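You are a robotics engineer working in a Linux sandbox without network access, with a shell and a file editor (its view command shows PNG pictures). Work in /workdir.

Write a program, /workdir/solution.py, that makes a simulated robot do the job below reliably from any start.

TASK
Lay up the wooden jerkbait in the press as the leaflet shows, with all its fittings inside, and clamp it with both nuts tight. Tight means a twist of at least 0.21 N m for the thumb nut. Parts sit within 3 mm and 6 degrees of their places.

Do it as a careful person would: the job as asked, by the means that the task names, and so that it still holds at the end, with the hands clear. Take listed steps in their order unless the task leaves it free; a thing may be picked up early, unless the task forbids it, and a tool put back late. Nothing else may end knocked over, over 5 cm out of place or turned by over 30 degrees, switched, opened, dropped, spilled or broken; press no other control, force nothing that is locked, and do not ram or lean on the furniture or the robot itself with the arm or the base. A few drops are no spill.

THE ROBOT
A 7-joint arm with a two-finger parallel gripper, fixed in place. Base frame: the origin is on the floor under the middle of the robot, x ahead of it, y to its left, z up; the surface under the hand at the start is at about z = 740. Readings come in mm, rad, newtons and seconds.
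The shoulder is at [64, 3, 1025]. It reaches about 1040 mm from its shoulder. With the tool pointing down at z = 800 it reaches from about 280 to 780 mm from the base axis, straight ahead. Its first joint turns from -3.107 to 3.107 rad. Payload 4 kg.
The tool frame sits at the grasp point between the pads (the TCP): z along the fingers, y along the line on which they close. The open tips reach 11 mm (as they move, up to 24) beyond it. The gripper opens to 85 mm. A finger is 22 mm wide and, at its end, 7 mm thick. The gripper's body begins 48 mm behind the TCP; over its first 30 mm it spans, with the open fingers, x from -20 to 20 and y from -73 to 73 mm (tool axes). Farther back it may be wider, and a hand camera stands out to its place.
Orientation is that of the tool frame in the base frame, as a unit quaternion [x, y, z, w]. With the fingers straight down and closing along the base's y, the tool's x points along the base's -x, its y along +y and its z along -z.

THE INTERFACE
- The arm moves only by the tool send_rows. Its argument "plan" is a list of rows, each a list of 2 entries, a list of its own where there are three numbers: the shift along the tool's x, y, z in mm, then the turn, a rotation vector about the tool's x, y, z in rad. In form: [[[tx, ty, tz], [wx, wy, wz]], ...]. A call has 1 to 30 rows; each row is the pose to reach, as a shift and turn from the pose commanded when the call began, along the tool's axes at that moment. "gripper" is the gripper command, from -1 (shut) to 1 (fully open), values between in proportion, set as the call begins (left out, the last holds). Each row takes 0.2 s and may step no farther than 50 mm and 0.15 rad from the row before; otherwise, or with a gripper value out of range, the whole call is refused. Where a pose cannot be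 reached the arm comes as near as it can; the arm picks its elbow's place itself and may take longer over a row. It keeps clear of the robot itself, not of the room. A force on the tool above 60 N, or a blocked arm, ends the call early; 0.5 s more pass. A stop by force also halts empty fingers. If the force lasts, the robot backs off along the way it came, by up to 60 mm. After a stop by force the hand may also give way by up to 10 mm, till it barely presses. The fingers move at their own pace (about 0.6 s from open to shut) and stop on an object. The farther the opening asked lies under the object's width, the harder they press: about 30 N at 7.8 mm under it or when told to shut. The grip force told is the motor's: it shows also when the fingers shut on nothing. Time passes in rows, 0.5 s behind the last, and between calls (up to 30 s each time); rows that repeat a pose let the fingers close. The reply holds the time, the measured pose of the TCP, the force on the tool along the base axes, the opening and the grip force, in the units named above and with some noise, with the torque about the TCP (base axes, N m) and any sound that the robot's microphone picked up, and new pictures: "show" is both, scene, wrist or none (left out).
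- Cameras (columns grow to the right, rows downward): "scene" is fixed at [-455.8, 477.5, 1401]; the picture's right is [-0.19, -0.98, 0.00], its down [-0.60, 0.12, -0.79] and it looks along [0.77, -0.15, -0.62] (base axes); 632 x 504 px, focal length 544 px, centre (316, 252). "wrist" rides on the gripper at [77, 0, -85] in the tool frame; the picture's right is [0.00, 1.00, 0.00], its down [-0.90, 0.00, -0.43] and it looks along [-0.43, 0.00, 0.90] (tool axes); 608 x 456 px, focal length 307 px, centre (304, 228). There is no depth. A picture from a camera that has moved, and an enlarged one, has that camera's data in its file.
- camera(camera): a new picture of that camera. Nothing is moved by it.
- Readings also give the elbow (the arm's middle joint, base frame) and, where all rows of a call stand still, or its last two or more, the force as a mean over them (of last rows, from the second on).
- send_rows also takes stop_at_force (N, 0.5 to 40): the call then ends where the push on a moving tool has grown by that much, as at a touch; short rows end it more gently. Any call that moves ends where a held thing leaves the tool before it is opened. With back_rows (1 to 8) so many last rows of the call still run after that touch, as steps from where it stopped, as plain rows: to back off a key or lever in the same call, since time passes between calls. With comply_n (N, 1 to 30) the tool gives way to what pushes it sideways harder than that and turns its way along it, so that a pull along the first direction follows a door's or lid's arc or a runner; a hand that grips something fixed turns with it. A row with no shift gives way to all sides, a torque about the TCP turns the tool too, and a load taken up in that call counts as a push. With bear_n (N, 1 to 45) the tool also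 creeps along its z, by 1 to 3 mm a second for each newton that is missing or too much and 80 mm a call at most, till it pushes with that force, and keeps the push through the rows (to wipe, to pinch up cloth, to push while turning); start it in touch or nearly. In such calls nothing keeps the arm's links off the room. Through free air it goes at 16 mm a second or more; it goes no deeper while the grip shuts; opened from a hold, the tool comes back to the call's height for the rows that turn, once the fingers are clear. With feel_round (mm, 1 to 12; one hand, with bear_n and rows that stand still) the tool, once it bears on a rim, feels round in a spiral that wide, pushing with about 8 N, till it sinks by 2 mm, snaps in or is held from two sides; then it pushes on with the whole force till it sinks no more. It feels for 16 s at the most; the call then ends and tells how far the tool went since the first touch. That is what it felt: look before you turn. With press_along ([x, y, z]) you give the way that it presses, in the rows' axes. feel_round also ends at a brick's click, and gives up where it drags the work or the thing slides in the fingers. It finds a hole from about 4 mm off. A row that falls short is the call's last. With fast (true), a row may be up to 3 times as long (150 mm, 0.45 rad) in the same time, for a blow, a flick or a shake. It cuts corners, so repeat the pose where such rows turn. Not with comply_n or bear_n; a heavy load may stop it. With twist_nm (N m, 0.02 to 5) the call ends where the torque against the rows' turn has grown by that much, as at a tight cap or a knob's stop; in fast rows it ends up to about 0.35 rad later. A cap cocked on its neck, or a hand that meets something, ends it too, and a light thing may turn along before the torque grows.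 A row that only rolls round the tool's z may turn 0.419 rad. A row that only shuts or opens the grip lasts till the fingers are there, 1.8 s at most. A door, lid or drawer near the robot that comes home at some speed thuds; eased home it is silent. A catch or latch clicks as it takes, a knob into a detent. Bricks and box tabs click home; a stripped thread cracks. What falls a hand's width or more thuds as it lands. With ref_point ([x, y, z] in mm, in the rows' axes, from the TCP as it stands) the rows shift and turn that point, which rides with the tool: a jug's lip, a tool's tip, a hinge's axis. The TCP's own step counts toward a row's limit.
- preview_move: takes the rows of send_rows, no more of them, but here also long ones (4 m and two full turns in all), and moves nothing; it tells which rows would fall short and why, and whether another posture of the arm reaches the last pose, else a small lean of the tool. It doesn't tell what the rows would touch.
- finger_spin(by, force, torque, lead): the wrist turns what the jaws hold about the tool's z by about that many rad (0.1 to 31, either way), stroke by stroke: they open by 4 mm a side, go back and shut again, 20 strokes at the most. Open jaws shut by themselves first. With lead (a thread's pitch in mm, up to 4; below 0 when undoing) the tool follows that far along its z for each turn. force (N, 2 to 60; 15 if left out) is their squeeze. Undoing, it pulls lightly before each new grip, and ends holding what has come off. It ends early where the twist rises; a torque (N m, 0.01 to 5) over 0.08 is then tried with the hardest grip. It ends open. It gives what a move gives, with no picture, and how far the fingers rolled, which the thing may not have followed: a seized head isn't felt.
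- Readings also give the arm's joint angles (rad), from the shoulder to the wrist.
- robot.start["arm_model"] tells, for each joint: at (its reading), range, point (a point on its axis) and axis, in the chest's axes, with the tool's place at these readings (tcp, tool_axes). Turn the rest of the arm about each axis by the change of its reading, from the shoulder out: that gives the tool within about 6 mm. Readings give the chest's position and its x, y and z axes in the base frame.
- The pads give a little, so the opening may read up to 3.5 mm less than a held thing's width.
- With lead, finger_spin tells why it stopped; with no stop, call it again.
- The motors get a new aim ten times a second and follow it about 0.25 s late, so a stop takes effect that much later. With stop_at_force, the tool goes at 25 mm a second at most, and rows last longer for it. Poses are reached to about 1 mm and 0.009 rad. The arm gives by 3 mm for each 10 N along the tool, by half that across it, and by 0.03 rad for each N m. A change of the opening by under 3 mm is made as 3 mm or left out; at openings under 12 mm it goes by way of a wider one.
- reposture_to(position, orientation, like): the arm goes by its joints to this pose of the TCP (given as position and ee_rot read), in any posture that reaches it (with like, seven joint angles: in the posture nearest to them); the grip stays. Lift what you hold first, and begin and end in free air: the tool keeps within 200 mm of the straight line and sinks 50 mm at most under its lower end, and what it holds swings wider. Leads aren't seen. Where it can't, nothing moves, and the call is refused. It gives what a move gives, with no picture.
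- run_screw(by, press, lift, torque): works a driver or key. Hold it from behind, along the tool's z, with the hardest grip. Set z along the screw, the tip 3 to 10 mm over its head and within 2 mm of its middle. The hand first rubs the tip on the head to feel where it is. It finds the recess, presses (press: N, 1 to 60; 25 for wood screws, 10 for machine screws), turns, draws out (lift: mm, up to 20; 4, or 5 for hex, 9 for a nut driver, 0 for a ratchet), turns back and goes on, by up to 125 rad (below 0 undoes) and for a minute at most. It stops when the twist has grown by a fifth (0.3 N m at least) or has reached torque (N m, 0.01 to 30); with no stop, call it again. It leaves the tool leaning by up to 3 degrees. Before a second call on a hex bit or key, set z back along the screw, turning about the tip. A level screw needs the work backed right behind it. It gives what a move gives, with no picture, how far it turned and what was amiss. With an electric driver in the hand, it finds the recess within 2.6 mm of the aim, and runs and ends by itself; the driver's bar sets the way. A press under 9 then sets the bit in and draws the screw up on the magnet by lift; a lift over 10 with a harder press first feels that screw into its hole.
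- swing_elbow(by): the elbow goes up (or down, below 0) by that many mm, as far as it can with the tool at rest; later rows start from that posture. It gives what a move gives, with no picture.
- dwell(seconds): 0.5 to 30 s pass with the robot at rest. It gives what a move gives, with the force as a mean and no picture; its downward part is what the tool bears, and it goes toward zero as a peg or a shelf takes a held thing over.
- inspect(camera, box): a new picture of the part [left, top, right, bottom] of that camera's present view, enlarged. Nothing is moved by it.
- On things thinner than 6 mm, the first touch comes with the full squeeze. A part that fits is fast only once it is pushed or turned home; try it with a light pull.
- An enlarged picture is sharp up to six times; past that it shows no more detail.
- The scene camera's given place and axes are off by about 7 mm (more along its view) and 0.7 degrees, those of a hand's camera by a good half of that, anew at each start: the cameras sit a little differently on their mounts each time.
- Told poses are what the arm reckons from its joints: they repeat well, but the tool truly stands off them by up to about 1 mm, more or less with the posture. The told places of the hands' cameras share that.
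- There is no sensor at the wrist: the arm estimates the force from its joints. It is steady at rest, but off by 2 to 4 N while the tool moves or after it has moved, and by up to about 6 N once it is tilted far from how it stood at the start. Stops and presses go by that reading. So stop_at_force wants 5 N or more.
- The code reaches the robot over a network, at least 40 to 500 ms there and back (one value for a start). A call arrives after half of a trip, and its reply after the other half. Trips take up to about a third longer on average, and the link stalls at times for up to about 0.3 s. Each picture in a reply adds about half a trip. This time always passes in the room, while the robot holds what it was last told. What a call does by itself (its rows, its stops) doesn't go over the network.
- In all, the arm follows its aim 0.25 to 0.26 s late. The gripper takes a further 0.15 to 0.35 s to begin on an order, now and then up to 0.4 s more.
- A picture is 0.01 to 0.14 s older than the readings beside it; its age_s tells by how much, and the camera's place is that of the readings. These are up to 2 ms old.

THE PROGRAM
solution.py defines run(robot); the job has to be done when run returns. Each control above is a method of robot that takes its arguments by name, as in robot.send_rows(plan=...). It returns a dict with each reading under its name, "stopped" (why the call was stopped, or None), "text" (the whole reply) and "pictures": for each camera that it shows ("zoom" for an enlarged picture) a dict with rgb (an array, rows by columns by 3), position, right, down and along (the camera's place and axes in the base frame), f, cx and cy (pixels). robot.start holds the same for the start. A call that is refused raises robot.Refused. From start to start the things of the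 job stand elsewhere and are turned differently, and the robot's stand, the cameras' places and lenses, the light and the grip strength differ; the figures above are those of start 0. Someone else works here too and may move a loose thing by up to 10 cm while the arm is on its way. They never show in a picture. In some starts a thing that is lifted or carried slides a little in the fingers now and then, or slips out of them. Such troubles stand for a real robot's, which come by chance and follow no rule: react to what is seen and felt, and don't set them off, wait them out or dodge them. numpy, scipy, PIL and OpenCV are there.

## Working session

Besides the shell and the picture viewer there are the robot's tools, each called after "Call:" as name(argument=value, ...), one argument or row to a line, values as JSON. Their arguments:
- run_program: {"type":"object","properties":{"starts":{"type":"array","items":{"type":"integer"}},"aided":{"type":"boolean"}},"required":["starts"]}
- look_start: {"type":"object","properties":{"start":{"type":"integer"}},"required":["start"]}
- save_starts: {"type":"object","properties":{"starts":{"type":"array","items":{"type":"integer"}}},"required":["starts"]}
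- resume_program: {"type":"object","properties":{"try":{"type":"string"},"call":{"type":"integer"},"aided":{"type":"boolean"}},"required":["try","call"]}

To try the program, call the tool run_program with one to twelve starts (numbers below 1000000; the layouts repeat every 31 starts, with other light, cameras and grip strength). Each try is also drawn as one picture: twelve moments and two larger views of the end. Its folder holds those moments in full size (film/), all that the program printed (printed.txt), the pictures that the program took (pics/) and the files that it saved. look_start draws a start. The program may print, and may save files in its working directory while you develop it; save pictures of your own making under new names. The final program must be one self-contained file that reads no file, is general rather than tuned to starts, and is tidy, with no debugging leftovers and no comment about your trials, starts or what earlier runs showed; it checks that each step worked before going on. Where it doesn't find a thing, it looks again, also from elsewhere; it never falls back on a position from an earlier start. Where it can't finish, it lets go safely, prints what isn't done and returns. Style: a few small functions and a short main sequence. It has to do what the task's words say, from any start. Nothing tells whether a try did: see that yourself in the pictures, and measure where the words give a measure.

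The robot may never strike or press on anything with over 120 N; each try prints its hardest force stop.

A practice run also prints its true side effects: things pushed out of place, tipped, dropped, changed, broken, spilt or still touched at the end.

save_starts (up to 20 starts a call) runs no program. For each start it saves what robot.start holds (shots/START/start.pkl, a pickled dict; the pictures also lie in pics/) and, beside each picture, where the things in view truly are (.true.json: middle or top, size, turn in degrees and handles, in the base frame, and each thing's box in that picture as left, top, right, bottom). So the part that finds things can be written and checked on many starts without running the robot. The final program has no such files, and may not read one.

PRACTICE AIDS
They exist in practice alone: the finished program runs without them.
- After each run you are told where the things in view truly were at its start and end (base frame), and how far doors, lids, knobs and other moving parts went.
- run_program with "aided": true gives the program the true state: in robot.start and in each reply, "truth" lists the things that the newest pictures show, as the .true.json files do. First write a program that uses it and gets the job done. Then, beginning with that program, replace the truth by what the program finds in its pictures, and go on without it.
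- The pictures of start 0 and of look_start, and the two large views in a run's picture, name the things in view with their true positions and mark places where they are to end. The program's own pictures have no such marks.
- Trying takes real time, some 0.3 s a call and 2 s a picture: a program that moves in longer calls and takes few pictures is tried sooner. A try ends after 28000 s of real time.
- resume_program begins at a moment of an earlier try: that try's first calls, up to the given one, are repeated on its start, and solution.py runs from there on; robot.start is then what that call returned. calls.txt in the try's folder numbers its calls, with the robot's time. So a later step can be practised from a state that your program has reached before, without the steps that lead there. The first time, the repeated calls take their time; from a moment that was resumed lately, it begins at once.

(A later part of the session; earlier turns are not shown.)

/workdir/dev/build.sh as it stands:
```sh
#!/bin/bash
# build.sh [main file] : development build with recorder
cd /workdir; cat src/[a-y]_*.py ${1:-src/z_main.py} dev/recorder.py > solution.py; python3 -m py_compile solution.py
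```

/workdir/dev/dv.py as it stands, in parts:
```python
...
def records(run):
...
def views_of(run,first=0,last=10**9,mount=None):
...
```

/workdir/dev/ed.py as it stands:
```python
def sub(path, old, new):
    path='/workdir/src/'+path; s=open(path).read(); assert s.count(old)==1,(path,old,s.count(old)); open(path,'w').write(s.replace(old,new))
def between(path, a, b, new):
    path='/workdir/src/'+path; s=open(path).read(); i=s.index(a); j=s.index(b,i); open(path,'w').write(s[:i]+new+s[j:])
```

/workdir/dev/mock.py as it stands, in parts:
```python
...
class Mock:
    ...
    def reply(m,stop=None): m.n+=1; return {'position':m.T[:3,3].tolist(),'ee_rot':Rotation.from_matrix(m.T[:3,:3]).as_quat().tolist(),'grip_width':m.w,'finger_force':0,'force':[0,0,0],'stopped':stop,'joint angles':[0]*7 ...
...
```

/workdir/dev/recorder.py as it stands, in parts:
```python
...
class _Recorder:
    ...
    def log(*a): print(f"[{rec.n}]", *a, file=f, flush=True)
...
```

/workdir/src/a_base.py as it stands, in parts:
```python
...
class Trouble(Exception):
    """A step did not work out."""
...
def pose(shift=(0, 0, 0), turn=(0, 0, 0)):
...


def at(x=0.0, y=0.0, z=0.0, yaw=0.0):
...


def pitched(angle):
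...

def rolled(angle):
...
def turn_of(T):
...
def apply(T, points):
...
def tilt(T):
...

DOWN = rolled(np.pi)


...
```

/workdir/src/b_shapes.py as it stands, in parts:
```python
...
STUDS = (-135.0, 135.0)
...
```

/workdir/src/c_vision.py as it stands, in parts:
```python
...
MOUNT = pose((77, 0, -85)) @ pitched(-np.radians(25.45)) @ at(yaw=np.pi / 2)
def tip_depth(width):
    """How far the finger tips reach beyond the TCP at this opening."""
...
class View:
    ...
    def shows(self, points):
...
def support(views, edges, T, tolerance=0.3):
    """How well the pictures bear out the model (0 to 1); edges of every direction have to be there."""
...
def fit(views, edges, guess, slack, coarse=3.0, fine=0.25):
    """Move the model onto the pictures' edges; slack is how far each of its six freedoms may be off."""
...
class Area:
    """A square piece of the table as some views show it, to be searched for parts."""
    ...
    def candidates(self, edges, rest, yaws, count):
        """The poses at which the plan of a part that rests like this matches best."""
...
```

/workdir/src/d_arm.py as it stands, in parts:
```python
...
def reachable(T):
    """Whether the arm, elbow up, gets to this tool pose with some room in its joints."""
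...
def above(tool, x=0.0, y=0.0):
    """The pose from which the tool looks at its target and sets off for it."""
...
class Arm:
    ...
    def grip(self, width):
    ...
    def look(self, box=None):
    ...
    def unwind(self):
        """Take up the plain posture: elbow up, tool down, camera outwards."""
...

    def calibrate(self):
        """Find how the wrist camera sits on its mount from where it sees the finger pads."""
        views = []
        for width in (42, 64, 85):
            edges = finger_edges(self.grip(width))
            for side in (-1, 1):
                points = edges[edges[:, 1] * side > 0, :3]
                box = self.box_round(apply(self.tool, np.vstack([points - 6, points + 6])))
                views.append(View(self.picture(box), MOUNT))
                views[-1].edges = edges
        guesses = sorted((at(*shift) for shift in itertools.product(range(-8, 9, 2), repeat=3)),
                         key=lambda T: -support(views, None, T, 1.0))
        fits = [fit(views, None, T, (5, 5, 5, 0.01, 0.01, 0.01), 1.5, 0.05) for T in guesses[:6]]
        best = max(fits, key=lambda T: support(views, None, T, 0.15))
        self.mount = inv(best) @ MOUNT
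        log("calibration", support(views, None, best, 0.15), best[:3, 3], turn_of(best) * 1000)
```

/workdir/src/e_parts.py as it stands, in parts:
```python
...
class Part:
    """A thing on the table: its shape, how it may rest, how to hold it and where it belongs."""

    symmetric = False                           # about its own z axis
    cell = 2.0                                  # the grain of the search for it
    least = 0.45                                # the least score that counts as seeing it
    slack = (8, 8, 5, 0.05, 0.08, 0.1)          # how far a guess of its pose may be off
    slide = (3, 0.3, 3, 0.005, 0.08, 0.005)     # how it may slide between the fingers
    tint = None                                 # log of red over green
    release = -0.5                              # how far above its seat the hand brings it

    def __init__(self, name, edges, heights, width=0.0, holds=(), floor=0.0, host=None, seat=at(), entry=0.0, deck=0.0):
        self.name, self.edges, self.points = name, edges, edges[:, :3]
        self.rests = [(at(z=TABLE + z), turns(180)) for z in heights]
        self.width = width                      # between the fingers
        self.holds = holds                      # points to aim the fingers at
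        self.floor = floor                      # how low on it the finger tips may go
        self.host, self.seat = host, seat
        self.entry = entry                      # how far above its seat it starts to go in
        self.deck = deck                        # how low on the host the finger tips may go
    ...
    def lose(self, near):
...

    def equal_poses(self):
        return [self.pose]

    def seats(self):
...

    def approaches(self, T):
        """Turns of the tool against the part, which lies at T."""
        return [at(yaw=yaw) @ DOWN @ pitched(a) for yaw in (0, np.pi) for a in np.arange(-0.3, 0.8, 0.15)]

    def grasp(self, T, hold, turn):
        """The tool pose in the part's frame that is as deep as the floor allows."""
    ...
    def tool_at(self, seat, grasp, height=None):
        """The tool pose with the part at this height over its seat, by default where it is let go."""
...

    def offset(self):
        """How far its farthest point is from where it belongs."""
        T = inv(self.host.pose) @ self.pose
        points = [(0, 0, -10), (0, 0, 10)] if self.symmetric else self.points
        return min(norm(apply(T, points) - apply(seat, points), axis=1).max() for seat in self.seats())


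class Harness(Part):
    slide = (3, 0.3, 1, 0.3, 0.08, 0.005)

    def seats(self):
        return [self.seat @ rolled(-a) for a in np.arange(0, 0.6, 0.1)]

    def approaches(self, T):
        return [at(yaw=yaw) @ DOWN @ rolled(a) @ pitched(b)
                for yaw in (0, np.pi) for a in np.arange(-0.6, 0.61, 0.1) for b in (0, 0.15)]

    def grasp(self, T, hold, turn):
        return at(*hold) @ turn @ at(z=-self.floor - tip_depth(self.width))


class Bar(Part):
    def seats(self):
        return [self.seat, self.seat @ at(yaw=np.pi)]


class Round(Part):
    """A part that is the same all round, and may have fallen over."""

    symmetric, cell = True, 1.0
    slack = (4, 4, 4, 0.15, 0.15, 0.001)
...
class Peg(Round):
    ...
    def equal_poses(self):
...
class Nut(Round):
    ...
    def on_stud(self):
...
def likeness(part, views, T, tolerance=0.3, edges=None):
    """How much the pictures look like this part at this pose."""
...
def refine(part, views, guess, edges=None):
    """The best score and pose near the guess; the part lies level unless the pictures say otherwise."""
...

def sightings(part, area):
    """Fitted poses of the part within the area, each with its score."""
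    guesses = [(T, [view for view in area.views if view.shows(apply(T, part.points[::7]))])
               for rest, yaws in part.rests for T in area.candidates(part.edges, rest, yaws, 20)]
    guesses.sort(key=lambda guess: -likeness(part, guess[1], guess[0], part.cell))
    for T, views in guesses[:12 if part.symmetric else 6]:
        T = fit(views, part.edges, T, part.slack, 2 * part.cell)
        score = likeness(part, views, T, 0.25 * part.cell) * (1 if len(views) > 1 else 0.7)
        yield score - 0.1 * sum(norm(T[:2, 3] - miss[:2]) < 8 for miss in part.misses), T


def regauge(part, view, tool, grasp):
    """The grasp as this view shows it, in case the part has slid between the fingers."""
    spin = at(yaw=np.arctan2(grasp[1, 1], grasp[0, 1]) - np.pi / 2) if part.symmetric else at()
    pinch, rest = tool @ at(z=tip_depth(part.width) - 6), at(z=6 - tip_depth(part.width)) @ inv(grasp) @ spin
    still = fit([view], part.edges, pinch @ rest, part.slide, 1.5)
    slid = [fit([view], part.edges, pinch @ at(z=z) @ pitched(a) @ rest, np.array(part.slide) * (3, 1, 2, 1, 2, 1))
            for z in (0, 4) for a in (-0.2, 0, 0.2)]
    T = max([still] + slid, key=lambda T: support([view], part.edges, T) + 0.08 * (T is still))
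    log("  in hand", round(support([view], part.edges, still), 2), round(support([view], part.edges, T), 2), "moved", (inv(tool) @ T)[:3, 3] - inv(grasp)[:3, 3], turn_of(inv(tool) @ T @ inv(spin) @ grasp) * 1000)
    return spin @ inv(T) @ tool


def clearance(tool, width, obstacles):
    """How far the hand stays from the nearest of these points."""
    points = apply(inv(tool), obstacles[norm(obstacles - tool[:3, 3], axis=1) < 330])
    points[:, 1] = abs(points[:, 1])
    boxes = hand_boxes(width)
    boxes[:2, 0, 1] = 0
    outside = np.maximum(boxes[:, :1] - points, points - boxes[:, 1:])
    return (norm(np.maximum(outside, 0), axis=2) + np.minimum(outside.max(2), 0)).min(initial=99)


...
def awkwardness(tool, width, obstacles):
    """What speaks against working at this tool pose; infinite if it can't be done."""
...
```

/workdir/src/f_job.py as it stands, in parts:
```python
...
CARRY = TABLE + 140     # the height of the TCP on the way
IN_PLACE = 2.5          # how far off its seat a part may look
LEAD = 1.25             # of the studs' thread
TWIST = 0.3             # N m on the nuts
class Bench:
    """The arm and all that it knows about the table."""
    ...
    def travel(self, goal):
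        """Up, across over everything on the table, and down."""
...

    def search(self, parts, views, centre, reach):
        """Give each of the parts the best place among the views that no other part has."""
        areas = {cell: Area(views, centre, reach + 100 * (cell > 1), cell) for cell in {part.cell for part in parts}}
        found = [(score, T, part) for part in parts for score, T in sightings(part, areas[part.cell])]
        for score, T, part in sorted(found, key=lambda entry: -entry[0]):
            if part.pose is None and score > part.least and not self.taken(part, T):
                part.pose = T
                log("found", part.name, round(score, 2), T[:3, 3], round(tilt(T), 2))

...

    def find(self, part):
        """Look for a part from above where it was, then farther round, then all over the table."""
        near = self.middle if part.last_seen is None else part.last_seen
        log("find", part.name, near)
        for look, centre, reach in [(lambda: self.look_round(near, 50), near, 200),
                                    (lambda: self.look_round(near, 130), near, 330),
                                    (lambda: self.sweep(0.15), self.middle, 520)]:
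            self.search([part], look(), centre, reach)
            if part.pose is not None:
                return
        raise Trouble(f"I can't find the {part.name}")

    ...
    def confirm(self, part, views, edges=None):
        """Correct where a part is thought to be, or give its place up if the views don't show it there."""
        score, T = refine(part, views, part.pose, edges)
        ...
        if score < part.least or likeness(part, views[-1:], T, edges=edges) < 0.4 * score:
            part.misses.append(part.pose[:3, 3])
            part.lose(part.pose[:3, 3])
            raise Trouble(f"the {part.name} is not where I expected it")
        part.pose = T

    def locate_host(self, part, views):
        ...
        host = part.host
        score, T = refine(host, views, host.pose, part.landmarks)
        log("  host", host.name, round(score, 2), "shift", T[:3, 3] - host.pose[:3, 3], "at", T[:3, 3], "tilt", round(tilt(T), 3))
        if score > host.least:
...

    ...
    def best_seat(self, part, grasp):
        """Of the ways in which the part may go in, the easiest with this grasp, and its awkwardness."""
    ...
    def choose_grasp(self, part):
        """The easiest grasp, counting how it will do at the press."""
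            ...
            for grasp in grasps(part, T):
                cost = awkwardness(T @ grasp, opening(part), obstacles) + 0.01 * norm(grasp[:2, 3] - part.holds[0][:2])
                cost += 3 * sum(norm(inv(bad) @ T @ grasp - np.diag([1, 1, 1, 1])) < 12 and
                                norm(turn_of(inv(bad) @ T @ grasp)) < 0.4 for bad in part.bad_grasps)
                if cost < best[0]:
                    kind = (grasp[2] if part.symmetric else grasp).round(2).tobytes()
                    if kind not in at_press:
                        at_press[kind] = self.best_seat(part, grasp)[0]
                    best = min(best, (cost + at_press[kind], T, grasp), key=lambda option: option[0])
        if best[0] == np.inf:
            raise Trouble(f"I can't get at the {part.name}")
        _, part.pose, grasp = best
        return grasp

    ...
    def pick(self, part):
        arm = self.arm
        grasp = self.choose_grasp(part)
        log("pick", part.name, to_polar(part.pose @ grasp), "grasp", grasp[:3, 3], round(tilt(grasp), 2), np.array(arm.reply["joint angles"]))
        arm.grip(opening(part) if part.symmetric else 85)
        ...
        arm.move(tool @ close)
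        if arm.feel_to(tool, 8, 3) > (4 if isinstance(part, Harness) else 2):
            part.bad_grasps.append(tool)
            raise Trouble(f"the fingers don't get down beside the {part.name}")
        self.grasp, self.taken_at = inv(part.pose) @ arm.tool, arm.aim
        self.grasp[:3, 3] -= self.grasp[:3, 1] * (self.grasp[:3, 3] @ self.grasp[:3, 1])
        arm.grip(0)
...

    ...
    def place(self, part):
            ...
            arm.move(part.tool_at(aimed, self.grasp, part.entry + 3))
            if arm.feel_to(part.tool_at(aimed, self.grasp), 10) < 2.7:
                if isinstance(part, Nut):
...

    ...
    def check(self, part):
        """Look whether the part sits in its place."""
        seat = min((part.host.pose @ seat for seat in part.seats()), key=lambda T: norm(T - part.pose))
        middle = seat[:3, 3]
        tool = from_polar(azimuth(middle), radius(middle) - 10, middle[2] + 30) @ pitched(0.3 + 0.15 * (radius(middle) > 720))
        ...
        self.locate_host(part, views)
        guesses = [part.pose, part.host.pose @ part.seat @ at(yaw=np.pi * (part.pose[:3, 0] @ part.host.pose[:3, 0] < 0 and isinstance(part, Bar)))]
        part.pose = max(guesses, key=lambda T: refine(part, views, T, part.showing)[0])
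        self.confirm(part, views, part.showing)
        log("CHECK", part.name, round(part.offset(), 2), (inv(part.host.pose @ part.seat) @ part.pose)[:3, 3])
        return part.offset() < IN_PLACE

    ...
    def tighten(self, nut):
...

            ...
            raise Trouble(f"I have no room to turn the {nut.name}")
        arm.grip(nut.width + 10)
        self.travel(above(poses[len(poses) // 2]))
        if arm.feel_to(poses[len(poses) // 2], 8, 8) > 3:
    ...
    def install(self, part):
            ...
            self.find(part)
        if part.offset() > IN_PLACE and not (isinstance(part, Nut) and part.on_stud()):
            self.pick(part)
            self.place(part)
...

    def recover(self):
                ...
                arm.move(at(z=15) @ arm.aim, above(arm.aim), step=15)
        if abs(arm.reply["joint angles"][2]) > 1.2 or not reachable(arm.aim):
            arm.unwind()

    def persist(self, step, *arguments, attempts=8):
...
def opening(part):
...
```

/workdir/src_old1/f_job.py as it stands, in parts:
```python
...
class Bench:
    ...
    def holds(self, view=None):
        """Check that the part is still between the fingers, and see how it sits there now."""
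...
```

```bash
cd /workdir && cp -r src src_old2 && cd dev && cat > e1.py <<'E'
from ed import *
# in-hand gauge
sub('e_parts.py',"slide = (3, 0.3, 3, 0.005, 0.08, 0.005)     # how it may slide between the fingers","slide = (2, 0.3, 2, 0.005, 0.002, 0.005)    # how far it may be off between the fingers")
between('e_parts.py','def regauge(','def clearance(','''def regauge(part, view, tool, grasp):
    """The grasp as this view shows it; it takes clear evidence to believe that the part has slid or swung."""
    spin = at(yaw=np.arctan2(grasp[1, 1], grasp[0, 1]) - np.pi / 2) if part.symmetric else at()
    pinch = at(z=tip_depth(part.width) - 6)
    rest, wide = inv(grasp @ pinch) @ spin, np.array(part.slide) + (6, 0, 3, 0, 0, 0)
    options = ([(0.15, at(), part.slide)] + [(0.07, at(x, 0, z), wide) for x in (-5, 5) for z in (0, 4)]
               + [(0.0, pitched(a), wide + (0, 0, 0, 0, 0.15, 0)) for a in (-0.4, -0.2, 0, 0.2, 0.4)])
    fits = [(bonus, fit([view], part.edges, tool @ pinch @ change @ rest, slack, 2.0)) for bonus, change, slack in options]
    bonus, T = max(fits, key=lambda pair: pair[0] + support([view], part.edges, pair[1]))
    log("  in hand", bonus, round(support([view], part.edges, T), 2), "moved", (inv(tool) @ T)[:3, 3] - inv(grasp)[:3, 3], turn_of(inv(tool) @ T @ inv(spin) @ grasp) * 1000)
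    return spin @ inv(T) @ tool


''')
# harness
between('e_parts.py','class Harness(Part):','    def approaches(self, T):\n        return [at(yaw=yaw) @ DOWN @ rolled','''class Harness(Part):
    slide = (2, 0.3, 0.7, 0.1, 0.002, 0.005)
    leeway = 3.0

    def squeezed(self, grasp):
        """The squeeze rolls the wire until it lies square to the pads."""
        return rolled(-np.arctan(grasp[2, 1] / grasp[1, 1])) @ grasp

''')
sub('e_parts.py',"    release = -0.5                              # how far above its seat the hand brings it\n","    release = -0.5                              # how far above its seat the hand brings it\n    leeway = 0.0                                # how far short of a grasp the ground may stop the fingers\n")
sub('e_parts.py',"    def approaches(self, T):\n        \"\"\"Turns of the tool","    def squeezed(self, grasp):\n        return grasp\n\n    def handicap(self, grasp):\n        \"\"\"What speaks against this grasp itself.\"\"\"\n        return 0.01 * norm(grasp[:2, 3] - self.holds[0][:2])\n\n    def approaches(self, T):\n        \"\"\"Turns of the tool")
sub('e_parts.py',"        return [self.seat, self.seat @ at(yaw=np.pi)]\n","""        return [self.seat, self.seat @ at(yaw=np.pi)]

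    def handicap(self, grasp):
        \"\"\"With neither hole in the camera's view, a slide along the bar would go unseen.\"\"\"
        holes = apply(inv(grasp @ MOUNT), [(x, 0, 16) for x in STUDS])
        return 0.01 * abs(grasp[0, 3]) + 3 * (not any(-0.72 * z < y < 0 for _, y, z in holes))
""")
sub('f_job.py',"""                cost = awkwardness(T @ grasp, opening(part), obstacles) + 0.01 * norm(grasp[:2, 3] - part.holds[0][:2])
                cost += 3 * sum(norm(inv(bad) @ T @ grasp - np.diag([1, 1, 1, 1])) < 12 and
                                norm(turn_of(inv(bad) @ T @ grasp)) < 0.4 for bad in part.bad_grasps)
""","""                tool = T @ grasp
                cost = awkwardness(at(z=part.leeway) @ tool, opening(part), obstacles) + part.handicap(grasp)
                cost += 3 * sum(alike(tool, bad) for bad in part.bad_grasps)
""")
sub('f_job.py',"at_press[kind] = self.best_seat(part, grasp)[0]","at_press[kind] = self.best_seat(part, part.squeezed(grasp))[0]")
sub('f_job.py',"""        if best[0] == np.inf:
            raise Trouble(f"I can't get at the {part.name}")""","""        if best[0] == np.inf:
            part.doubt()
            raise Trouble(f"I can't get at the {part.name}")""")
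sub('f_job.py',"""            part.misses.append(part.pose[:3, 3])
            part.lose(part.pose[:3, 3])
""","""            part.doubt()
""")
sub('e_parts.py',"    def equal_poses(self):\n        return [self.pose]\n","    def doubt(self):\n        self.misses.append(self.pose[:3, 3])\n        self.lose(self.pose[:3, 3])\n\n    def equal_poses(self):\n        return [self.pose]\n")
sub('a_base.py',"DOWN = rolled(np.pi)\n","def alike(A, B):\n    return norm(A[:3, 3] - B[:3, 3]) < 12 and norm(turn_of(inv(A) @ B)) < 0.4\n\n\nDOWN = rolled(np.pi)\n")
sub('f_job.py',"> (4 if isinstance(part, Harness) else 2):","> 2 + part.leeway:")
sub('f_job.py',"self.grasp, self.taken_at = inv(part.pose) @ arm.tool, arm.aim","self.grasp, self.taken_at = part.squeezed(inv(part.pose) @ arm.tool), arm.aim")
sub('f_job.py',"part.tool_at(aimed, self.grasp), 10) < 2.7:","part.tool_at(aimed, self.grasp), 10) < max(2.7, part.entry / 3):")
# search
between('e_parts.py','def sightings(','def regauge(','''def sightings(part, area, vacant, effort):
    """Fitted poses of the part at vacant places of the area, each with its score."""
    guesses = [(T, [view for view in area.views if view.shows(apply(T, part.points[::7]))])
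               for rest, yaws in part.rests for T in area.candidates(part.edges, rest, yaws, 20 * effort) if vacant(part, T)]
    guesses.sort(key=lambda guess: -likeness(part, guess[1], guess[0], part.cell))
    tried = []
    for T, views in guesses:
        if len(tried) < (12 if part.symmetric else 6) * effort and sum(norm(T[:2, 3] - p) < 8 for p in tried) < 2 + effort:
            tried.append(T[:2, 3])
            T = fit(views, part.edges, T, part.slack, 2 * part.cell)
            score = likeness(part, views, T, 0.25 * part.cell) * (1 if len(views) > 1 else 0.7)
            yield score - 0.1 * sum(norm(T[:2, 3] - miss[:2]) < 8 for miss in part.misses), T


''')
between('f_job.py','    def search(','    def find(self','''    def search(self, parts, views, centre, reach, effort=1):
        """Give each of the parts the best place among the views that no other part has."""
        areas = {cell: Area(views, centre, reach + 100 * (cell > 1), cell) for cell in {part.cell for part in parts}}
        found = [(*entry, part) for part in parts for entry in sightings(part, areas[part.cell], self.vacant, effort)]
        for score, T, part in sorted(found, key=lambda entry: -entry[0]):
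            if part.pose is None and score > part.least and self.vacant(part, T):
                part.pose = T
                log("found", part.name, round(score, 2), T[:3, 3], round(tilt(T), 2))

    def vacant(self, part, T):
        """Whether the part could be at this pose, given where the other things are."""
        if part is self.press:
            return True
        if part.symmetric and self.press.pose is not None:
            x, y, z = apply(inv(self.press.pose), T[:3, 3] if isinstance(part, Peg) else apply(T, (0, 0, 9)))
            if abs(x) < 115 and abs(y) < 36 and z < -9:
                return False
        rivals = [other for other in self.parts if other.pose is not None and other.symmetric == part.symmetric
                  and (other.symmetric or not other.placed)]
        return all(norm(other.pose[:3, 3] - T[:3, 3]) > (other.width + part.width) / 2.5 for other in rivals)

''')
sub('f_job.py',"self.search([part], look(), centre, reach)","self.search([part], look(), centre, reach, effort=3)")
E
python3 e1.py && cat > t_c.py <<'E'
from dv import *
import dv
dv.log=print
V=views_of('017_start50',255,269)
s,R=records('017_start50')
class Rb: start=s
b=Bench(Rb); b.press.pose=at(380.74,323.71,772.2,np.radians(146)); b.parts[6].pose=b.press.pose@b.parts[6].seat
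t=time.process_time(); b.search([b.parts[7]],V,np.array([601.86,100.33,759]),200,3); print(time.process_time()-t)
E
python3 t_c.py
```

```text
found tail dowel 0.54 [571.6  -18.09 756.51] 0.87
1.51781771
```

```bash
cd /workdir/dev && cat > e2.py <<'E'
from ed import *
sub('f_job.py',"x, y, z = apply(inv(self.press.pose), T[:3, 3] if isinstance(part, Peg) else apply(T, (0, 0, 9)))","x, y, z = apply(inv(self.press.pose) @ T, part.points.mean(0))")
between('e_parts.py','    def offset(self):','class Harness','''    def offset(self):
        """How far its farthest point is from where it belongs."""
        T = inv(self.host.pose) @ self.pose
        points = [(0, 0, -10), (0, 0, 10)] if self.symmetric else self.points
        return min(norm(apply(T, points) - apply(seat, points), axis=1).max() for seat in self.seats())

    def sits(self):
        return self.offset() < max(2.5, self.entry / 5)


''')
sub('f_job.py',"IN_PLACE = 2.5          # how far off its seat a part may look\n","")
sub('f_job.py',"return part.offset() < IN_PLACE","return part.sits()")
sub('f_job.py',"""        if part.offset() > IN_PLACE and not (isinstance(part, Nut) and part.on_stud()):
            self.pick(part)""","""        if not part.sits() and not (isinstance(part, Nut) and part.on_stud()):
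            self.pick(part)""")
sub('f_job.py',"""        guesses = [part.pose, part.host.pose @ part.seat @ at(yaw=np.pi * (part.pose[:3, 0] @ part.host.pose[:3, 0] < 0 and isinstance(part, Bar)))]
        part.pose = max(guesses, key=lambda T: refine(part, views, T, part.showing)[0])
""","""        part.pose = max(part.pose, part.nearest_seat(), key=lambda T: refine(part, views, T, part.showing)[0])
""")
sub('f_job.py',"        seat = min((part.host.pose @ seat for seat in part.seats()), key=lambda T: norm(T - part.pose))\n","        seat = part.nearest_seat()\n")
sub('e_parts.py',"    def offset(self):","    def nearest_seat(self):\n        return min((self.host.pose @ seat for seat in self.seats()), key=lambda T: norm(T - self.pose))\n\n    def offset(self):")
sub('f_job.py',"""        if abs(arm.reply["joint angles"][2]) > 1.2 or not reachable(arm.aim):
            arm.unwind()
""","""        arm.keep_posture()
""")
sub('d_arm.py',"    def calibrate(self):","""    def keep_posture(self):
        \"\"\"Unwind if the elbow has swung out or the wrist has flipped, which would leave the joints no room.\"\"\"
        _, _, upper_arm, _, forearm, wrist, _ = self.reply["joint angles"]
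        if abs(upper_arm) > 1.0 or abs(forearm) > 1.4 or wrist < 0 or not reachable(self.aim):
            self.unwind()

    def calibrate(self):""")
sub('f_job.py',"""        arm = self.arm
        grasp = self.choose_grasp(part)
        log("pick\"""","""        arm = self.arm
        arm.keep_posture()
        grasp = self.choose_grasp(part)
        log("pick\"""")
sub('f_job.py',"""        arm.grip(nut.width + 10)
        self.travel(above(poses[len(poses) // 2]))""","""        arm.keep_posture()
        arm.grip(nut.width + 10)
        self.travel(above(poses[len(poses) // 2]))""")
sub('f_job.py','''log("  host", host.name, round(score, 2), ''','''log("  host", host.name, round(score, 2), round(likeness(host, views[-1:], T, edges=part.landmarks), 2), ''')
E
python3 e2.py && ./build.sh && cat mock.py | head -70 && timeout 550 python3 mock.py 5 18 19 4 2>&1 | tail -20
```

```text
"""kinematic mock: truth for vision, checks rows, reach and clearances"""
from dv import *
import dv
from truth0 import truth0
exec(open('/workdir/src/z_main.py').read(),dv.__dict__)
NAMES={'glue press':'press','grooved lure half':'grooved half','wire harness':'wire harness','large lead weight':'large weight','medium lead weight':'medium weight','small lead weight':'small weight','red rattle':'rattle','plain lure half':'plain half','clamp bar':'clamp bar'}
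def world(s,rng):
    W={}; tw={'beech dowel':['head dowel','tail dowel'],'thumb nut':['head nut','tail nut']}; seen=[]
    for t in truth0(s):
        if any(o['name']==t['name'] and norm(np.subtract(o['centre'],t['centre']))<4 for o in seen): continue
        seen.append(t); n=NAMES.get(t['name']) or (tw[t['name']].pop(0) if tw.get(t['name']) else None)
        T=at(*t['centre'],np.radians(t['yaw']))
        if 'leaflet' in t['name']:
            f=T@at(0,-70,0); f[2,3]=TABLE
            if radius(f[:3,3])>radius(T[:3,3]): f=T@at(yaw=np.pi)@at(0,-70,0); f[2,3]=TABLE
            W['leaflet']=f
        if not n: continue
        if t['tilt']>20: T=T@pitched(np.radians(t['tilt']))
        elif t['tilt']>2: T=T@rolled(np.radians(t['tilt']))
        W[n]=T@{'press':at(z=-5),'grooved half':at(z=8.5),'wire harness':at(y=17.3),'plain half':at(z=-8.5),'clamp bar':at(z=-8)}.get(n,at(z=-8.5) if 'nut' in n else at())
    return W
class Mock:
    class Refused(Exception): pass
    def __init__(m,s):
        m.start=pickle.load(open(f'/workdir/shots/{s}/start.pkl','rb')); m.W=world(s,np.random.default_rng(s)); m.T=pose(m.start['position'],Rotation.from_quat(m.start['ee_rot']).as_rotvec())
        m.w=85; m.held=None; m.n=0; m.t=0; m.notes={}; m.turn={}
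    def reply(m,stop=None): m.n+=1; return {'position':m.T[:3,3].tolist(),'ee_rot':Rotation.from_matrix(m.T[:3,:3]).as_quat().tolist(),'grip_width':m.w,'finger_force':0,'force':[0,0,0],'stopped':stop,'joint angles':[0]*7}
    def reposture_to(m,position,orientation,like): m.T=pose(position,Rotation.from_quat(orientation).as_rotvec()); return m.reply()
    def note(m,k,v):
        k=(k,m.phase); m.notes[k]=min(m.notes.get(k,1e9),round(float(v),1))
    def send_rows(m,plan,gripper=None,twist_nm=None,**kw):
        assert 1<=len(plan)<=30; b=m.b; m.t+=.2*len(plan)+.7
        P={p.name:p for p in [b.press]+b.parts}
        if gripper is not None:
            w=(gripper+1)*42.5; m.w=w
            if w>0 and m.held and not isinstance(m.held[0],dv.Nut) and norm((m.W["press"]@m.held[0].seat-m.W[m.held[0].name])[:3,3])<9 and m.held[0].entry<12: m.W[m.held[0].name]=m.W["press"]@m.held[0].seat
            if w>0: m.held=None
            else:
                tip=apply(m.T,(0,0,18)); p=m.part
                if norm(apply(m.W[p.name],p.holds)-tip,axis=1).min()<18: m.held=(p,inv(m.T)@m.W[p.name]); m.w=p.width
        T0=m.T; last=np.eye(4)
        for sh,tu in plan:
            S=pose(sh,tu); d=inv(last)@S
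            if norm(d[:3,3])>50 or norm(turn_of(d))>.15: raise m.Refused(f'row too long {norm(d[:3,3])} {norm(turn_of(d))}')
            last=S; prev=m.T; m.T=T0@S
            if twist_nm and m.held:
                m.turn[m.held[0].name]=m.turn.get(m.held[0].name,0)+abs(turn_of(m.T@inv(prev))[2])
                if m.turn[m.held[0].name]>39: m.W[m.held[0].name]=m.W['press']@m.held[0].seat; m.held=(m.held[0],inv(m.T)@m.W[m.held[0].name]); return m.reply('the torque grew by the amount asked')
            if not reachable(m.T) and 270.5<norm(wrist_of(m.T))<726.5: m.note('unreach',-norm(m.T[:3,3]-309.5*m.T[:3,2]-SHOULDER))
            if len(b.leaflet):
                c=clearance(m.T,m.w,b.leaflet)
                if m.held: c=min(c,norm(apply(m.T@m.held[1],m.held[0].points[::9])[:,None]-b.leaflet,axis=2).min())
                if c<15: m.note('leaflet',c)
            obs=[apply(T,P[n].points) for n,T in m.W.items() if n in P and P[n] is not m.part]
            c=clearance(m.T,m.w,np.vstack(obs))
            if c<0 and m.phase[-3:] not in ("nut","alf"): m.note('hand',c)
            if m.held: m.W[m.held[0].name]=m.T@m.held[1]
        return m.reply()
class V:
    def hide(s,*a): pass
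def trial(s,verbose=False,edit=None):
    m=Mock(s); m.part=None; m.phase='survey'; L=[]
    if edit: edit(m.W)
    dv.log=lambda *a: L.append(' '.join(map(str,a)))
    b=dv.Bench(m); m.b=b
    dv.Arm.look=lambda s,box=None: V(); dv.Arm.calibrate=lambda s: None
    dv.refine=lambda part,views,guess,edges=None: (.7,(m.W[part.name]@(DOWN if isinstance(part,dv.Peg) and m.W[part.name][:3,2]@guess[:3,2]<0 else at())).copy()); dv.likeness=lambda *a,**k: .7
    dv.regauge=lambda part,view,tool,grasp: grasp
    def search(self,parts,*a):
        for p in parts:
5 ++++++++++++ calls 398 t 808 {('hand', 'head dowel'): -0.2, ('unreach', 'tail dowel'): -724.9}
18 ++++++++++++ calls 398 t 810 {}
19 ++++++++++++ calls 399 t 818 {('hand', 'tail dowel'): -0.8}
4 ++++++++++++ calls 430 t 833 {}
```

Call:
run_program(
  starts=[36,50,49,32,34,37,38,39,41,42],
  aided=true,
)

```text
start 36: the program ran to its end; ended at 1158 s after 657 calls; force stops 0; side effects: none; picture: runs/018_start36/film.png
truly, at the start (base frame, mm): glue press middle [475.0, 323.0, 777.0], turned -124.0 degrees; grooved lure half middle [193.0, 453.0, 757.0], turned -59.0 degrees; wire harness middle [325.0, 531.0, 762.0], turned -59.0 degrees; large lead weight middle [729.0, 138.0, 759.0], turned -85.0 degrees; medium lead weight middle [547.0, 161.0, 759.0], turned -112.0 degrees; small lead weight middle [646.0, 137.0, 759.0], turned -155.0 degrees; red rattle middle [689.0, 135.0, 759.0], turned 93.0 degrees; beech dowel middle [663.0, 225.0, 753.0], turned -8.0 degrees; beech dowel middle [587.0, 179.0, 753.0], turned 166.0 degrees; plain lure half middle [262.0, 494.0, 757.0], turned -59.0 degrees; clamp bar middle [712.0, 36.0, 763.0], turned 44.0 degrees; thumb nut middle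 [638.0, 186.0, 757.0], turned -46.0 degrees; thumb nut middle [690.0, 77.0, 757.0], turned -34.0 degrees; jerkbait board middle [266.0, 496.0, 750.0], turned -59.0 degrees
truly, at the end (base frame, mm): glue press middle [475.0, 323.0, 777.0], turned -124.0 degrees; grooved lure half middle [476.0, 324.0, 763.0], turned -124.0 degrees; wire harness middle [462.0, 333.0, 770.0], turned -123.0 degrees; plain lure half middle [477.0, 324.0, 780.0], turned -124.0 degrees; clamp bar middle [476.0, 324.0, 797.0], turned 56.0 degrees; thumb nut middle [400.0, 211.0, 813.0], turned -30.0 degrees; jerkbait board middle [266.0, 496.0, 750.0], turned -59.0 degrees; weights board middle [650.0, 101.0, 747.0], turned -46.0 degrees; jerkbait leaflet middle [664.0, 560.0, 873.0], turned -51.0 degrees
The jerkbait is laid up and both nuts are tight.
calls 657 cpu 52

start 50: the program ran to its end; ended at 332 s after 249 calls; force stops 0; side effects: none; picture: runs/018_start50/film.png
truly, at the start (base frame, mm): glue press middle [381.0, 325.0, 777.0], turned 146.0 degrees; grooved lure half middle [81.0, 479.0, 757.0], turned -47.0 degrees; wire harness middle [193.0, 582.0, 762.0], turned -47.0 degrees; large lead weight middle [492.0, 133.0, 759.0], turned 57.0 degrees; medium lead weight middle [639.0, 197.0, 759.0], turned 175.0 degrees; small lead weight middle [615.0, 124.0, 759.0], turned -62.0 degrees; red rattle middle [570.0, 186.0, 759.0], turned -105.0 degrees; beech dowel middle [739.0, 116.0, 759.0], turned -39.0 degrees; beech dowel middle [572.0, -17.0, 758.0], turned -82.0 degrees; plain lure half middle [139.0, 533.0, 757.0], turned -47.0 degrees; clamp bar middle [680.0, 23.0, 763.0], turned 40.0 degrees; thumb nut middle [601.0, 226.0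, 757.0], turned -6.0 degrees; thumb nut middle [683.0, 155.0, 757.0], turned 41.0 degrees; weights board middle [622.0, 92.0, 747.0], turned -50.0 degrees
truly, at the end (base frame, mm): glue press middle [381.0, 325.0, 777.0], turned 146.0 degrees; grooved lure half middle [381.0, 325.0, 763.0], turned 146.0 degrees; wire harness middle [391.0, 340.0, 770.0], turned 146.0 degrees; large lead weight middle [492.0, 133.0, 759.0], turned 57.0 degrees; medium lead weight middle [505.0, 200.0, 746.0], turned 154.0 degrees; small lead weight middle [615.0, 124.0, 759.0], turned -62.0 degrees; red rattle middle [570.0, 186.0, 759.0], turned -105.0 degrees; beech dowel middle [739.0, 116.0, 759.0], turned -39.0 degrees; beech dowel middle [572.0, -17.0, 758.0], turned -82.0 degrees; plain lure half middle [139.0, 533.0, 757.0], turned -47.0 degrees; clamp bar middle [680.0, 23.0, 763.0], turned 40.0 degrees; thumb nut middle [589.0, 232.0, 753.0], turned -7.0 degrees; thumb nut middle [683.0, 155.0, 757.0], turned 41.0 degrees; weights board middle [622.0, 92.0, 747.0], turned -50.0 degrees; jerkbait leaflet middle [658.0, 490.0, 873.0], turned -43.0 degrees
Stopped: the fingers don't get down beside the medium weight. Not done: medium weight, large weight, small weight, rattle, head dowel, tail dowel, plain half, clamp bar, head nut, tail nut.
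calls 249 cpu 39

start 49: the program ran to its end; ended at 1115 s after 586 calls; force stops 0; side effects: none; picture: runs/018_start49/film.png
truly, at the start (base frame, mm): glue press middle [415.0, 364.0, 777.0], turned -147.0 degrees; grooved lure half middle [184.0, 478.0, 757.0], turned -26.0 degrees; wire harness middle [250.0, 615.0, 762.0], turned -26.0 degrees; large lead weight middle [600.0, 70.0, 759.0], turned -109.0 degrees; medium lead weight middle [583.0, 205.0, 759.0], turned -39.0 degrees; small lead weight middle [652.0, 198.0, 759.0], turned -5.0 degrees; red rattle middle [616.0, 216.0, 759.0], turned -145.0 degrees; beech dowel middle [631.0, 88.0, 759.0], turned -125.0 degrees; beech dowel middle [534.0, 250.0, 759.0], turned -23.0 degrees; plain lure half middle [219.0, 550.0, 757.0], turned -26.0 degrees; clamp bar middle [747.0, 168.0, 760.0], turned 125.0 degrees; thumb nut middle [665.0, 155.0, 757.0], turned 159.0 degrees; thumb nut middle [614.0, 315.0, 757.0], turned -46.0 degrees; weights board middle [595.0, 178.0, 747.0], turned -49.0 degrees
truly, at the end (base frame, mm): glue press middle [416.0, 364.0, 777.0], turned -147.0 degrees; grooved lure half middle [416.0, 365.0, 763.0], turned -147.0 degrees; wire harness middle [406.0, 379.0, 770.0], turned -147.0 degrees; plain lure half middle [415.0, 365.0, 780.0], turned -147.0 degrees; clamp bar middle [415.0, 363.0, 797.0], turned -147.0 degrees; thumb nut middle [302.0, 291.0, 813.0], turned 170.0 degrees; thumb nut middle [529.0, 437.0, 813.0], turned -54.0 degrees; weights board middle [595.0, 178.0, 747.0], turned -49.0 degrees; jerkbait board middle [221.0, 554.0, 750.0], turned -26.0 degrees; jerkbait leaflet middle [649.0, 571.0, 873.0], turned -47.0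 degrees
The jerkbait is laid up and both nuts are tight.
calls 586 cpu 47

start 32: the program ran to its end; ended at 995 s after 573 calls; force stops 0; side effects: none; picture: runs/018_start32/film.png
truly, at the start (base frame, mm): glue press middle [389.0, 461.0, 777.0], turned -139.0 degrees; grooved lure half middle [126.0, 590.0, 757.0], turned -54.0 degrees; wire harness middle [250.0, 678.0, 762.0], turned -54.0 degrees; large lead weight middle [607.0, 104.0, 761.0], turned -44.0 degrees; medium lead weight middle [628.0, 223.0, 759.0], turned -62.0 degrees; small lead weight middle [545.0, 261.0, 759.0], turned 50.0 degrees; red rattle middle [679.0, 297.0, 759.0], turned 85.0 degrees; beech dowel middle [521.0, 187.0, 761.0], turned -44.0 degrees; beech dowel middle [706.0, 261.0, 759.0], turned 2.0 degrees; plain lure half middle [191.0, 636.0, 757.0], turned -54.0 degrees; clamp bar middle [693.0, 92.0, 763.0], turned -122.0 degrees; thumb nut middle [600.0, 295.0, 757.0], turned 19.0 degrees; thumb nut middle [683.0, 218.0, 757.0], turned -44.0 degrees; weights board middle [641.0, 189.0, 747.0], turned -44.0 degrees
truly, at the end (base frame, mm): glue press middle [389.0, 461.0, 777.0], turned -139.0 degrees; grooved lure half middle [390.0, 461.0, 763.0], turned -139.0 degrees; wire harness middle [378.0, 474.0, 770.0], turned -138.0 degrees; plain lure half middle [390.0, 461.0, 780.0], turned -139.0 degrees; clamp bar middle [389.0, 461.0, 797.0], turned -139.0 degrees; thumb nut middle [491.0, 550.0, 813.0], turned 17.0 degrees; thumb nut middle [287.0, 372.0, 813.0], turned -30.0 degrees; jerkbait board middle [195.0, 639.0, 750.0], turned -54.0 degrees; weights board middle [641.0, 189.0, 747.0], turned -44.0 degrees
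The jerkbait is laid up and both nuts are tight.
calls 573 cpu 45

start 34: the program ran to its end; ended at 1152 s after 581 calls; force stops 0; side effects: none; picture: runs/018_start34/film.png
truly, at the start (base frame, mm): glue press middle [389.0, 526.0, 777.0], turned -62.0 degrees; grooved lure half middle [-25.0, 664.0, 757.0], turned -44.0 degrees; wire harness middle [117.0, 747.0, 762.0], turned -43.0 degrees; large lead weight middle [526.0, 156.0, 761.0], turned -40.0 degrees; medium lead weight middle [473.0, 279.0, 761.0], turned -40.0 degrees; small lead weight middle [475.0, 330.0, 759.0], turned -115.0 degrees; red rattle middle [504.0, 312.0, 759.0], turned -44.0 degrees; beech dowel middle [586.0, 234.0, 759.0], turned 75.0 degrees; beech dowel middle [439.0, 279.0, 759.0], turned 138.0 degrees; plain lure half middle [67.0, 694.0, 757.0], turned -43.0 degrees; clamp bar middle [623.0, 185.0, 763.0], turned 50.0 degrees; thumb nut middle [549.0, 273.0, 757.0], turned -22.0 degrees; thumb nut middle [607.0, 323.0, 757.0], turned -15.0 degrees; weights board middle [554.0, 243.0, 747.0], turned -40.0 degrees
truly, at the end (base frame, mm): glue press middle [388.0, 525.0, 777.0], turned -62.0 degrees; grooved lure half middle [388.0, 526.0, 763.0], turned -62.0 degrees; wire harness middle [374.0, 518.0, 770.0], turned -62.0 degrees; plain lure half middle [388.0, 526.0, 780.0], turned -62.0 degrees; clamp bar middle [388.0, 526.0, 797.0], turned 118.0 degrees; thumb nut middle [325.0, 644.0, 813.0], turned -7.0 degrees; thumb nut middle [452.0, 406.0, 813.0], turned -40.0 degrees; jerkbait board middle [70.0, 698.0, 750.0], turned -43.0 degrees
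The jerkbait is laid up and both nuts are tight.
calls 581 cpu 44

start 37: the program ran to its end; ended at 923 s after 565 calls; force stops 0; side effects: none; picture: runs/018_start37/film.png
truly, at the start (base frame, mm): glue press middle [369.0, 416.0, 777.0], turned -5.0 degrees; grooved lure half middle [56.0, 601.0, 757.0], turned -47.0 degrees; wire harness middle [168.0, 705.0, 762.0], turned -47.0 degrees; large lead weight middle [533.0, 229.0, 759.0], turned 5.0 degrees; medium lead weight middle [628.0, 212.0, 759.0], turned 121.0 degrees; small lead weight middle [581.0, 221.0, 759.0], turned 42.0 degrees; red rattle middle [610.0, 161.0, 759.0], turned 20.0 degrees; beech dowel middle [505.0, 250.0, 759.0], turned 84.0 degrees; plain lure half middle [115.0, 655.0, 757.0], turned -47.0 degrees; clamp bar middle [633.0, 114.0, 763.0], turned 43.0 degrees; thumb nut middle [609.0, 289.0, 757.0], turned -27.0 degrees; thumb nut middle [536.0, 298.0, 757.0], turned -62.0 degrees; weights board middle [572.0, 180.0, 747.0], turned -47.0 degrees
truly, at the end (base frame, mm): glue press middle [368.0, 416.0, 777.0], turned -5.0 degrees; grooved lure half middle [369.0, 417.0, 763.0], turned -5.0 degrees; wire harness middle [368.0, 400.0, 770.0], turned -4.0 degrees; plain lure half middle [369.0, 417.0, 780.0], turned -5.0 degrees; clamp bar middle [369.0, 416.0, 797.0], turned -5.0 degrees; thumb nut middle [503.0, 405.0, 813.0], turned -45.0 degrees; thumb nut middle [234.0, 427.0, 813.0], turned -62.0 degrees; jerkbait board middle [118.0, 659.0, 750.0], turned -47.0 degrees
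The jerkbait is laid up and both nuts are tight.
calls 565 cpu 45

start 38: the program ran to its end; ended at 951 s after 583 calls; force stops 0; side effects: none; picture: runs/018_start38/film.png
truly, at the start (base frame, mm): glue press middle [346.0, 482.0, 777.0], turned 44.0 degrees; grooved lure half middle [111.0, 635.0, 757.0], turned -42.0 degrees; wire harness middle [212.0, 749.0, 762.0], turned -42.0 degrees; large lead weight middle [586.0, 152.0, 761.0], turned -50.0 degrees; medium lead weight middle [651.0, 258.0, 759.0], turned -82.0 degrees; small lead weight middle [622.0, 355.0, 759.0], turned 22.0 degrees; red rattle middle [572.0, 318.0, 759.0], turned -9.0 degrees; beech dowel middle [541.0, 307.0, 759.0], turned 170.0 degrees; beech dowel middle [605.0, 284.0, 759.0], turned 60.0 degrees; plain lure half middle [164.0, 695.0, 757.0], turned -42.0 degrees; clamp bar middle [742.0, 206.0, 762.0], turned -139.0 degrees; thumb nut middle [736.0, 266.0, 757.0], turned 156.0 degrees; thumb nut middle [680.0, 299.0, 757.0], turned 99.0 degrees; weights board middle [629.0, 234.0, 747.0], turned -50.0 degrees
truly, at the end (base frame, mm): glue press middle [346.0, 482.0, 777.0], turned 44.0 degrees; grooved lure half middle [346.0, 483.0, 763.0], turned 44.0 degrees; wire harness middle [358.0, 470.0, 770.0], turned 43.0 degrees; plain lure half middle [345.0, 483.0, 780.0], turned 43.0 degrees; clamp bar middle [346.0, 482.0, 797.0], turned 43.0 degrees; thumb nut middle [443.0, 575.0, 813.0], turned 173.0 degrees; thumb nut middle [248.0, 389.0, 813.0], turned 146.0 degrees; jerkbait board middle [167.0, 699.0, 750.0], turned -42.0 degrees
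The jerkbait is laid up and both nuts are tight.
calls 583 cpu 45

start 39: the program ran to its end; ended at 1167 s after 741 calls; force stops 0; side effects: none; picture: runs/018_start39/film.png
truly, at the start (base frame, mm): glue press middle [367.0, 458.0, 777.0], turned -112.0 degrees; grooved lure half middle [141.0, 576.0, 757.0], turned -41.0 degrees; wire harness middle [242.0, 690.0, 762.0], turned -41.0 degrees; large lead weight middle [536.0, 216.0, 759.0], turned -148.0 degrees; medium lead weight middle [628.0, 216.0, 759.0], turned 76.0 degrees; small lead weight middle [695.0, 163.0, 759.0], turned 67.0 degrees; red rattle middle [669.0, 176.0, 759.0], turned -139.0 degrees; beech dowel middle [649.0, 248.0, 759.0], turned 173.0 degrees; beech dowel middle [642.0, 288.0, 759.0], turned 86.0 degrees; plain lure half middle [194.0, 636.0, 757.0], turned -41.0 degrees; clamp bar middle [756.0, 161.0, 763.0], turned 53.0 degrees; thumb nut middle [595.0, 269.0, 757.0], turned 85.0 degrees; thumb nut middle [707.0, 232.0, 757.0], turned -141.0 degrees; jerkbait board middle [197.0, 639.0, 750.0], turned -41.0 degrees
truly, at the end (base frame, mm): glue press middle [367.0, 458.0, 777.0], turned -112.0 degrees; grooved lure half middle [367.0, 458.0, 763.0], turned -112.0 degrees; wire harness middle [350.0, 465.0, 770.0], turned -112.0 degrees; plain lure half middle [367.0, 458.0, 780.0], turned -112.0 degrees; clamp bar middle [366.0, 457.0, 797.0], turned -112.0 degrees; thumb nut middle [418.0, 583.0, 813.0], turned 90.0 degrees; thumb nut middle [316.0, 332.0, 813.0], turned -137.0 degrees; jerkbait board middle [197.0, 639.0, 750.0], turned -41.0 degrees
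The jerkbait is laid up and both nuts are tight.
calls 741 cpu 67

start 41: the program ran to its end; ended at 1190 s after 586 calls; force stops 0; side effects: none; picture: runs/018_start41/film.png
truly, at the start (base frame, mm): glue press middle [340.0, 374.0, 777.0], turned 171.0 degrees; grooved lure half middle [47.0, 537.0, 757.0], turned -54.0 degrees; wire harness middle [170.0, 627.0, 762.0], turned -54.0 degrees; large lead weight middle [627.0, 230.0, 759.0], turned -83.0 degrees; medium lead weight middle [651.0, 200.0, 759.0], turned 133.0 degrees; small lead weight middle [689.0, 129.0, 759.0], turned -164.0 degrees; red rattle middle [641.0, 117.0, 759.0], turned 127.0 degrees; beech dowel middle [465.0, 92.0, 759.0], turned 7.0 degrees; beech dowel middle [547.0, 189.0, 759.0], turned 46.0 degrees; plain lure half middle [111.0, 584.0, 757.0], turned -54.0 degrees; clamp bar middle [638.0, 38.0, 759.0], turned -38.0 degrees; thumb nut middle [549.0, 253.0, 757.0], turned -91.0 degrees; thumb nut middle [500.0, 214.0, 757.0], turned -127.0 degrees; weights board middle [577.0, 134.0, 747.0], turned -45.0 degrees; jerkbait leaflet middle [579.0, 546.0, 873.0], turned -38.0 degrees
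truly, at the end (base frame, mm): glue press middle [340.0, 374.0, 777.0], turned 171.0 degrees; grooved lure half middle [341.0, 374.0, 763.0], turned 171.0 degrees; wire harness middle [343.0, 391.0, 770.0], turned 171.0 degrees; plain lure half middle [341.0, 374.0, 780.0], turned 171.0 degrees; clamp bar middle [341.0, 375.0, 797.0], turned -9.0 degrees; thumb nut middle [474.0, 354.0, 813.0], turned -109.0 degrees; thumb nut middle [207.0, 395.0, 813.0], turned -117.0 degrees; weights board middle [577.0, 134.0, 747.0], turned -45.0 degrees; jerkbait leaflet middle [579.0, 546.0, 873.0], turned -38.0 degrees
The jerkbait is laid up and both nuts are tight.
calls 586 cpu 47

start 42: the program ran to its end; ended at 1169 s after 582 calls; force stops 0; side effects: none; picture: runs/018_start42/film.png
truly, at the start (base frame, mm): glue press middle [334.0, 407.0, 777.0], turned -26.0 degrees; grooved lure half middle [-45.0, 607.0, 757.0], turned 155.0 degrees; wire harness middle [108.0, 708.0, 762.0], turned -29.0 degrees; large lead weight middle [582.0, 259.0, 759.0], turned -158.0 degrees; medium lead weight middle [688.0, 169.0, 759.0], turned 9.0 degrees; small lead weight middle [546.0, 177.0, 759.0], turned -95.0 degrees; red rattle middle [609.0, 238.0, 759.0], turned 158.0 degrees; beech dowel middle [563.0, 230.0, 759.0], turned 154.0 degrees; beech dowel middle [394.0, 181.0, 759.0], turned 88.0 degrees; plain lure half middle [72.0, 645.0, 757.0], turned -29.0 degrees; clamp bar middle [551.0, 51.0, 763.0], turned -43.0 degrees; thumb nut middle [532.0, 290.0, 757.0], turned -68.0 degrees; thumb nut middle [580.0, 200.0, 757.0], turned -43.0 degrees; jerkbait board middle [75.0, 649.0, 750.0], turned -29.0 degrees
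truly, at the end (base frame, mm): glue press middle [333.0, 407.0, 777.0], turned -26.0 degrees; grooved lure half middle [334.0, 406.0, 763.0], turned -26.0 degrees; wire harness middle [326.0, 390.0, 770.0], turned -26.0 degrees; plain lure half middle [335.0, 407.0, 780.0], turned -26.0 degrees; clamp bar middle [333.0, 407.0, 797.0], turned -26.0 degrees; thumb nut middle [455.0, 348.0, 813.0], turned -56.0 degrees; thumb nut middle [212.0, 466.0, 813.0], turned -11.0 degrees; jerkbait board middle [75.0, 649.0, 750.0], turned -29.0 degrees
The jerkbait is laid up and both nuts are tight.
calls 582 cpu 44
```

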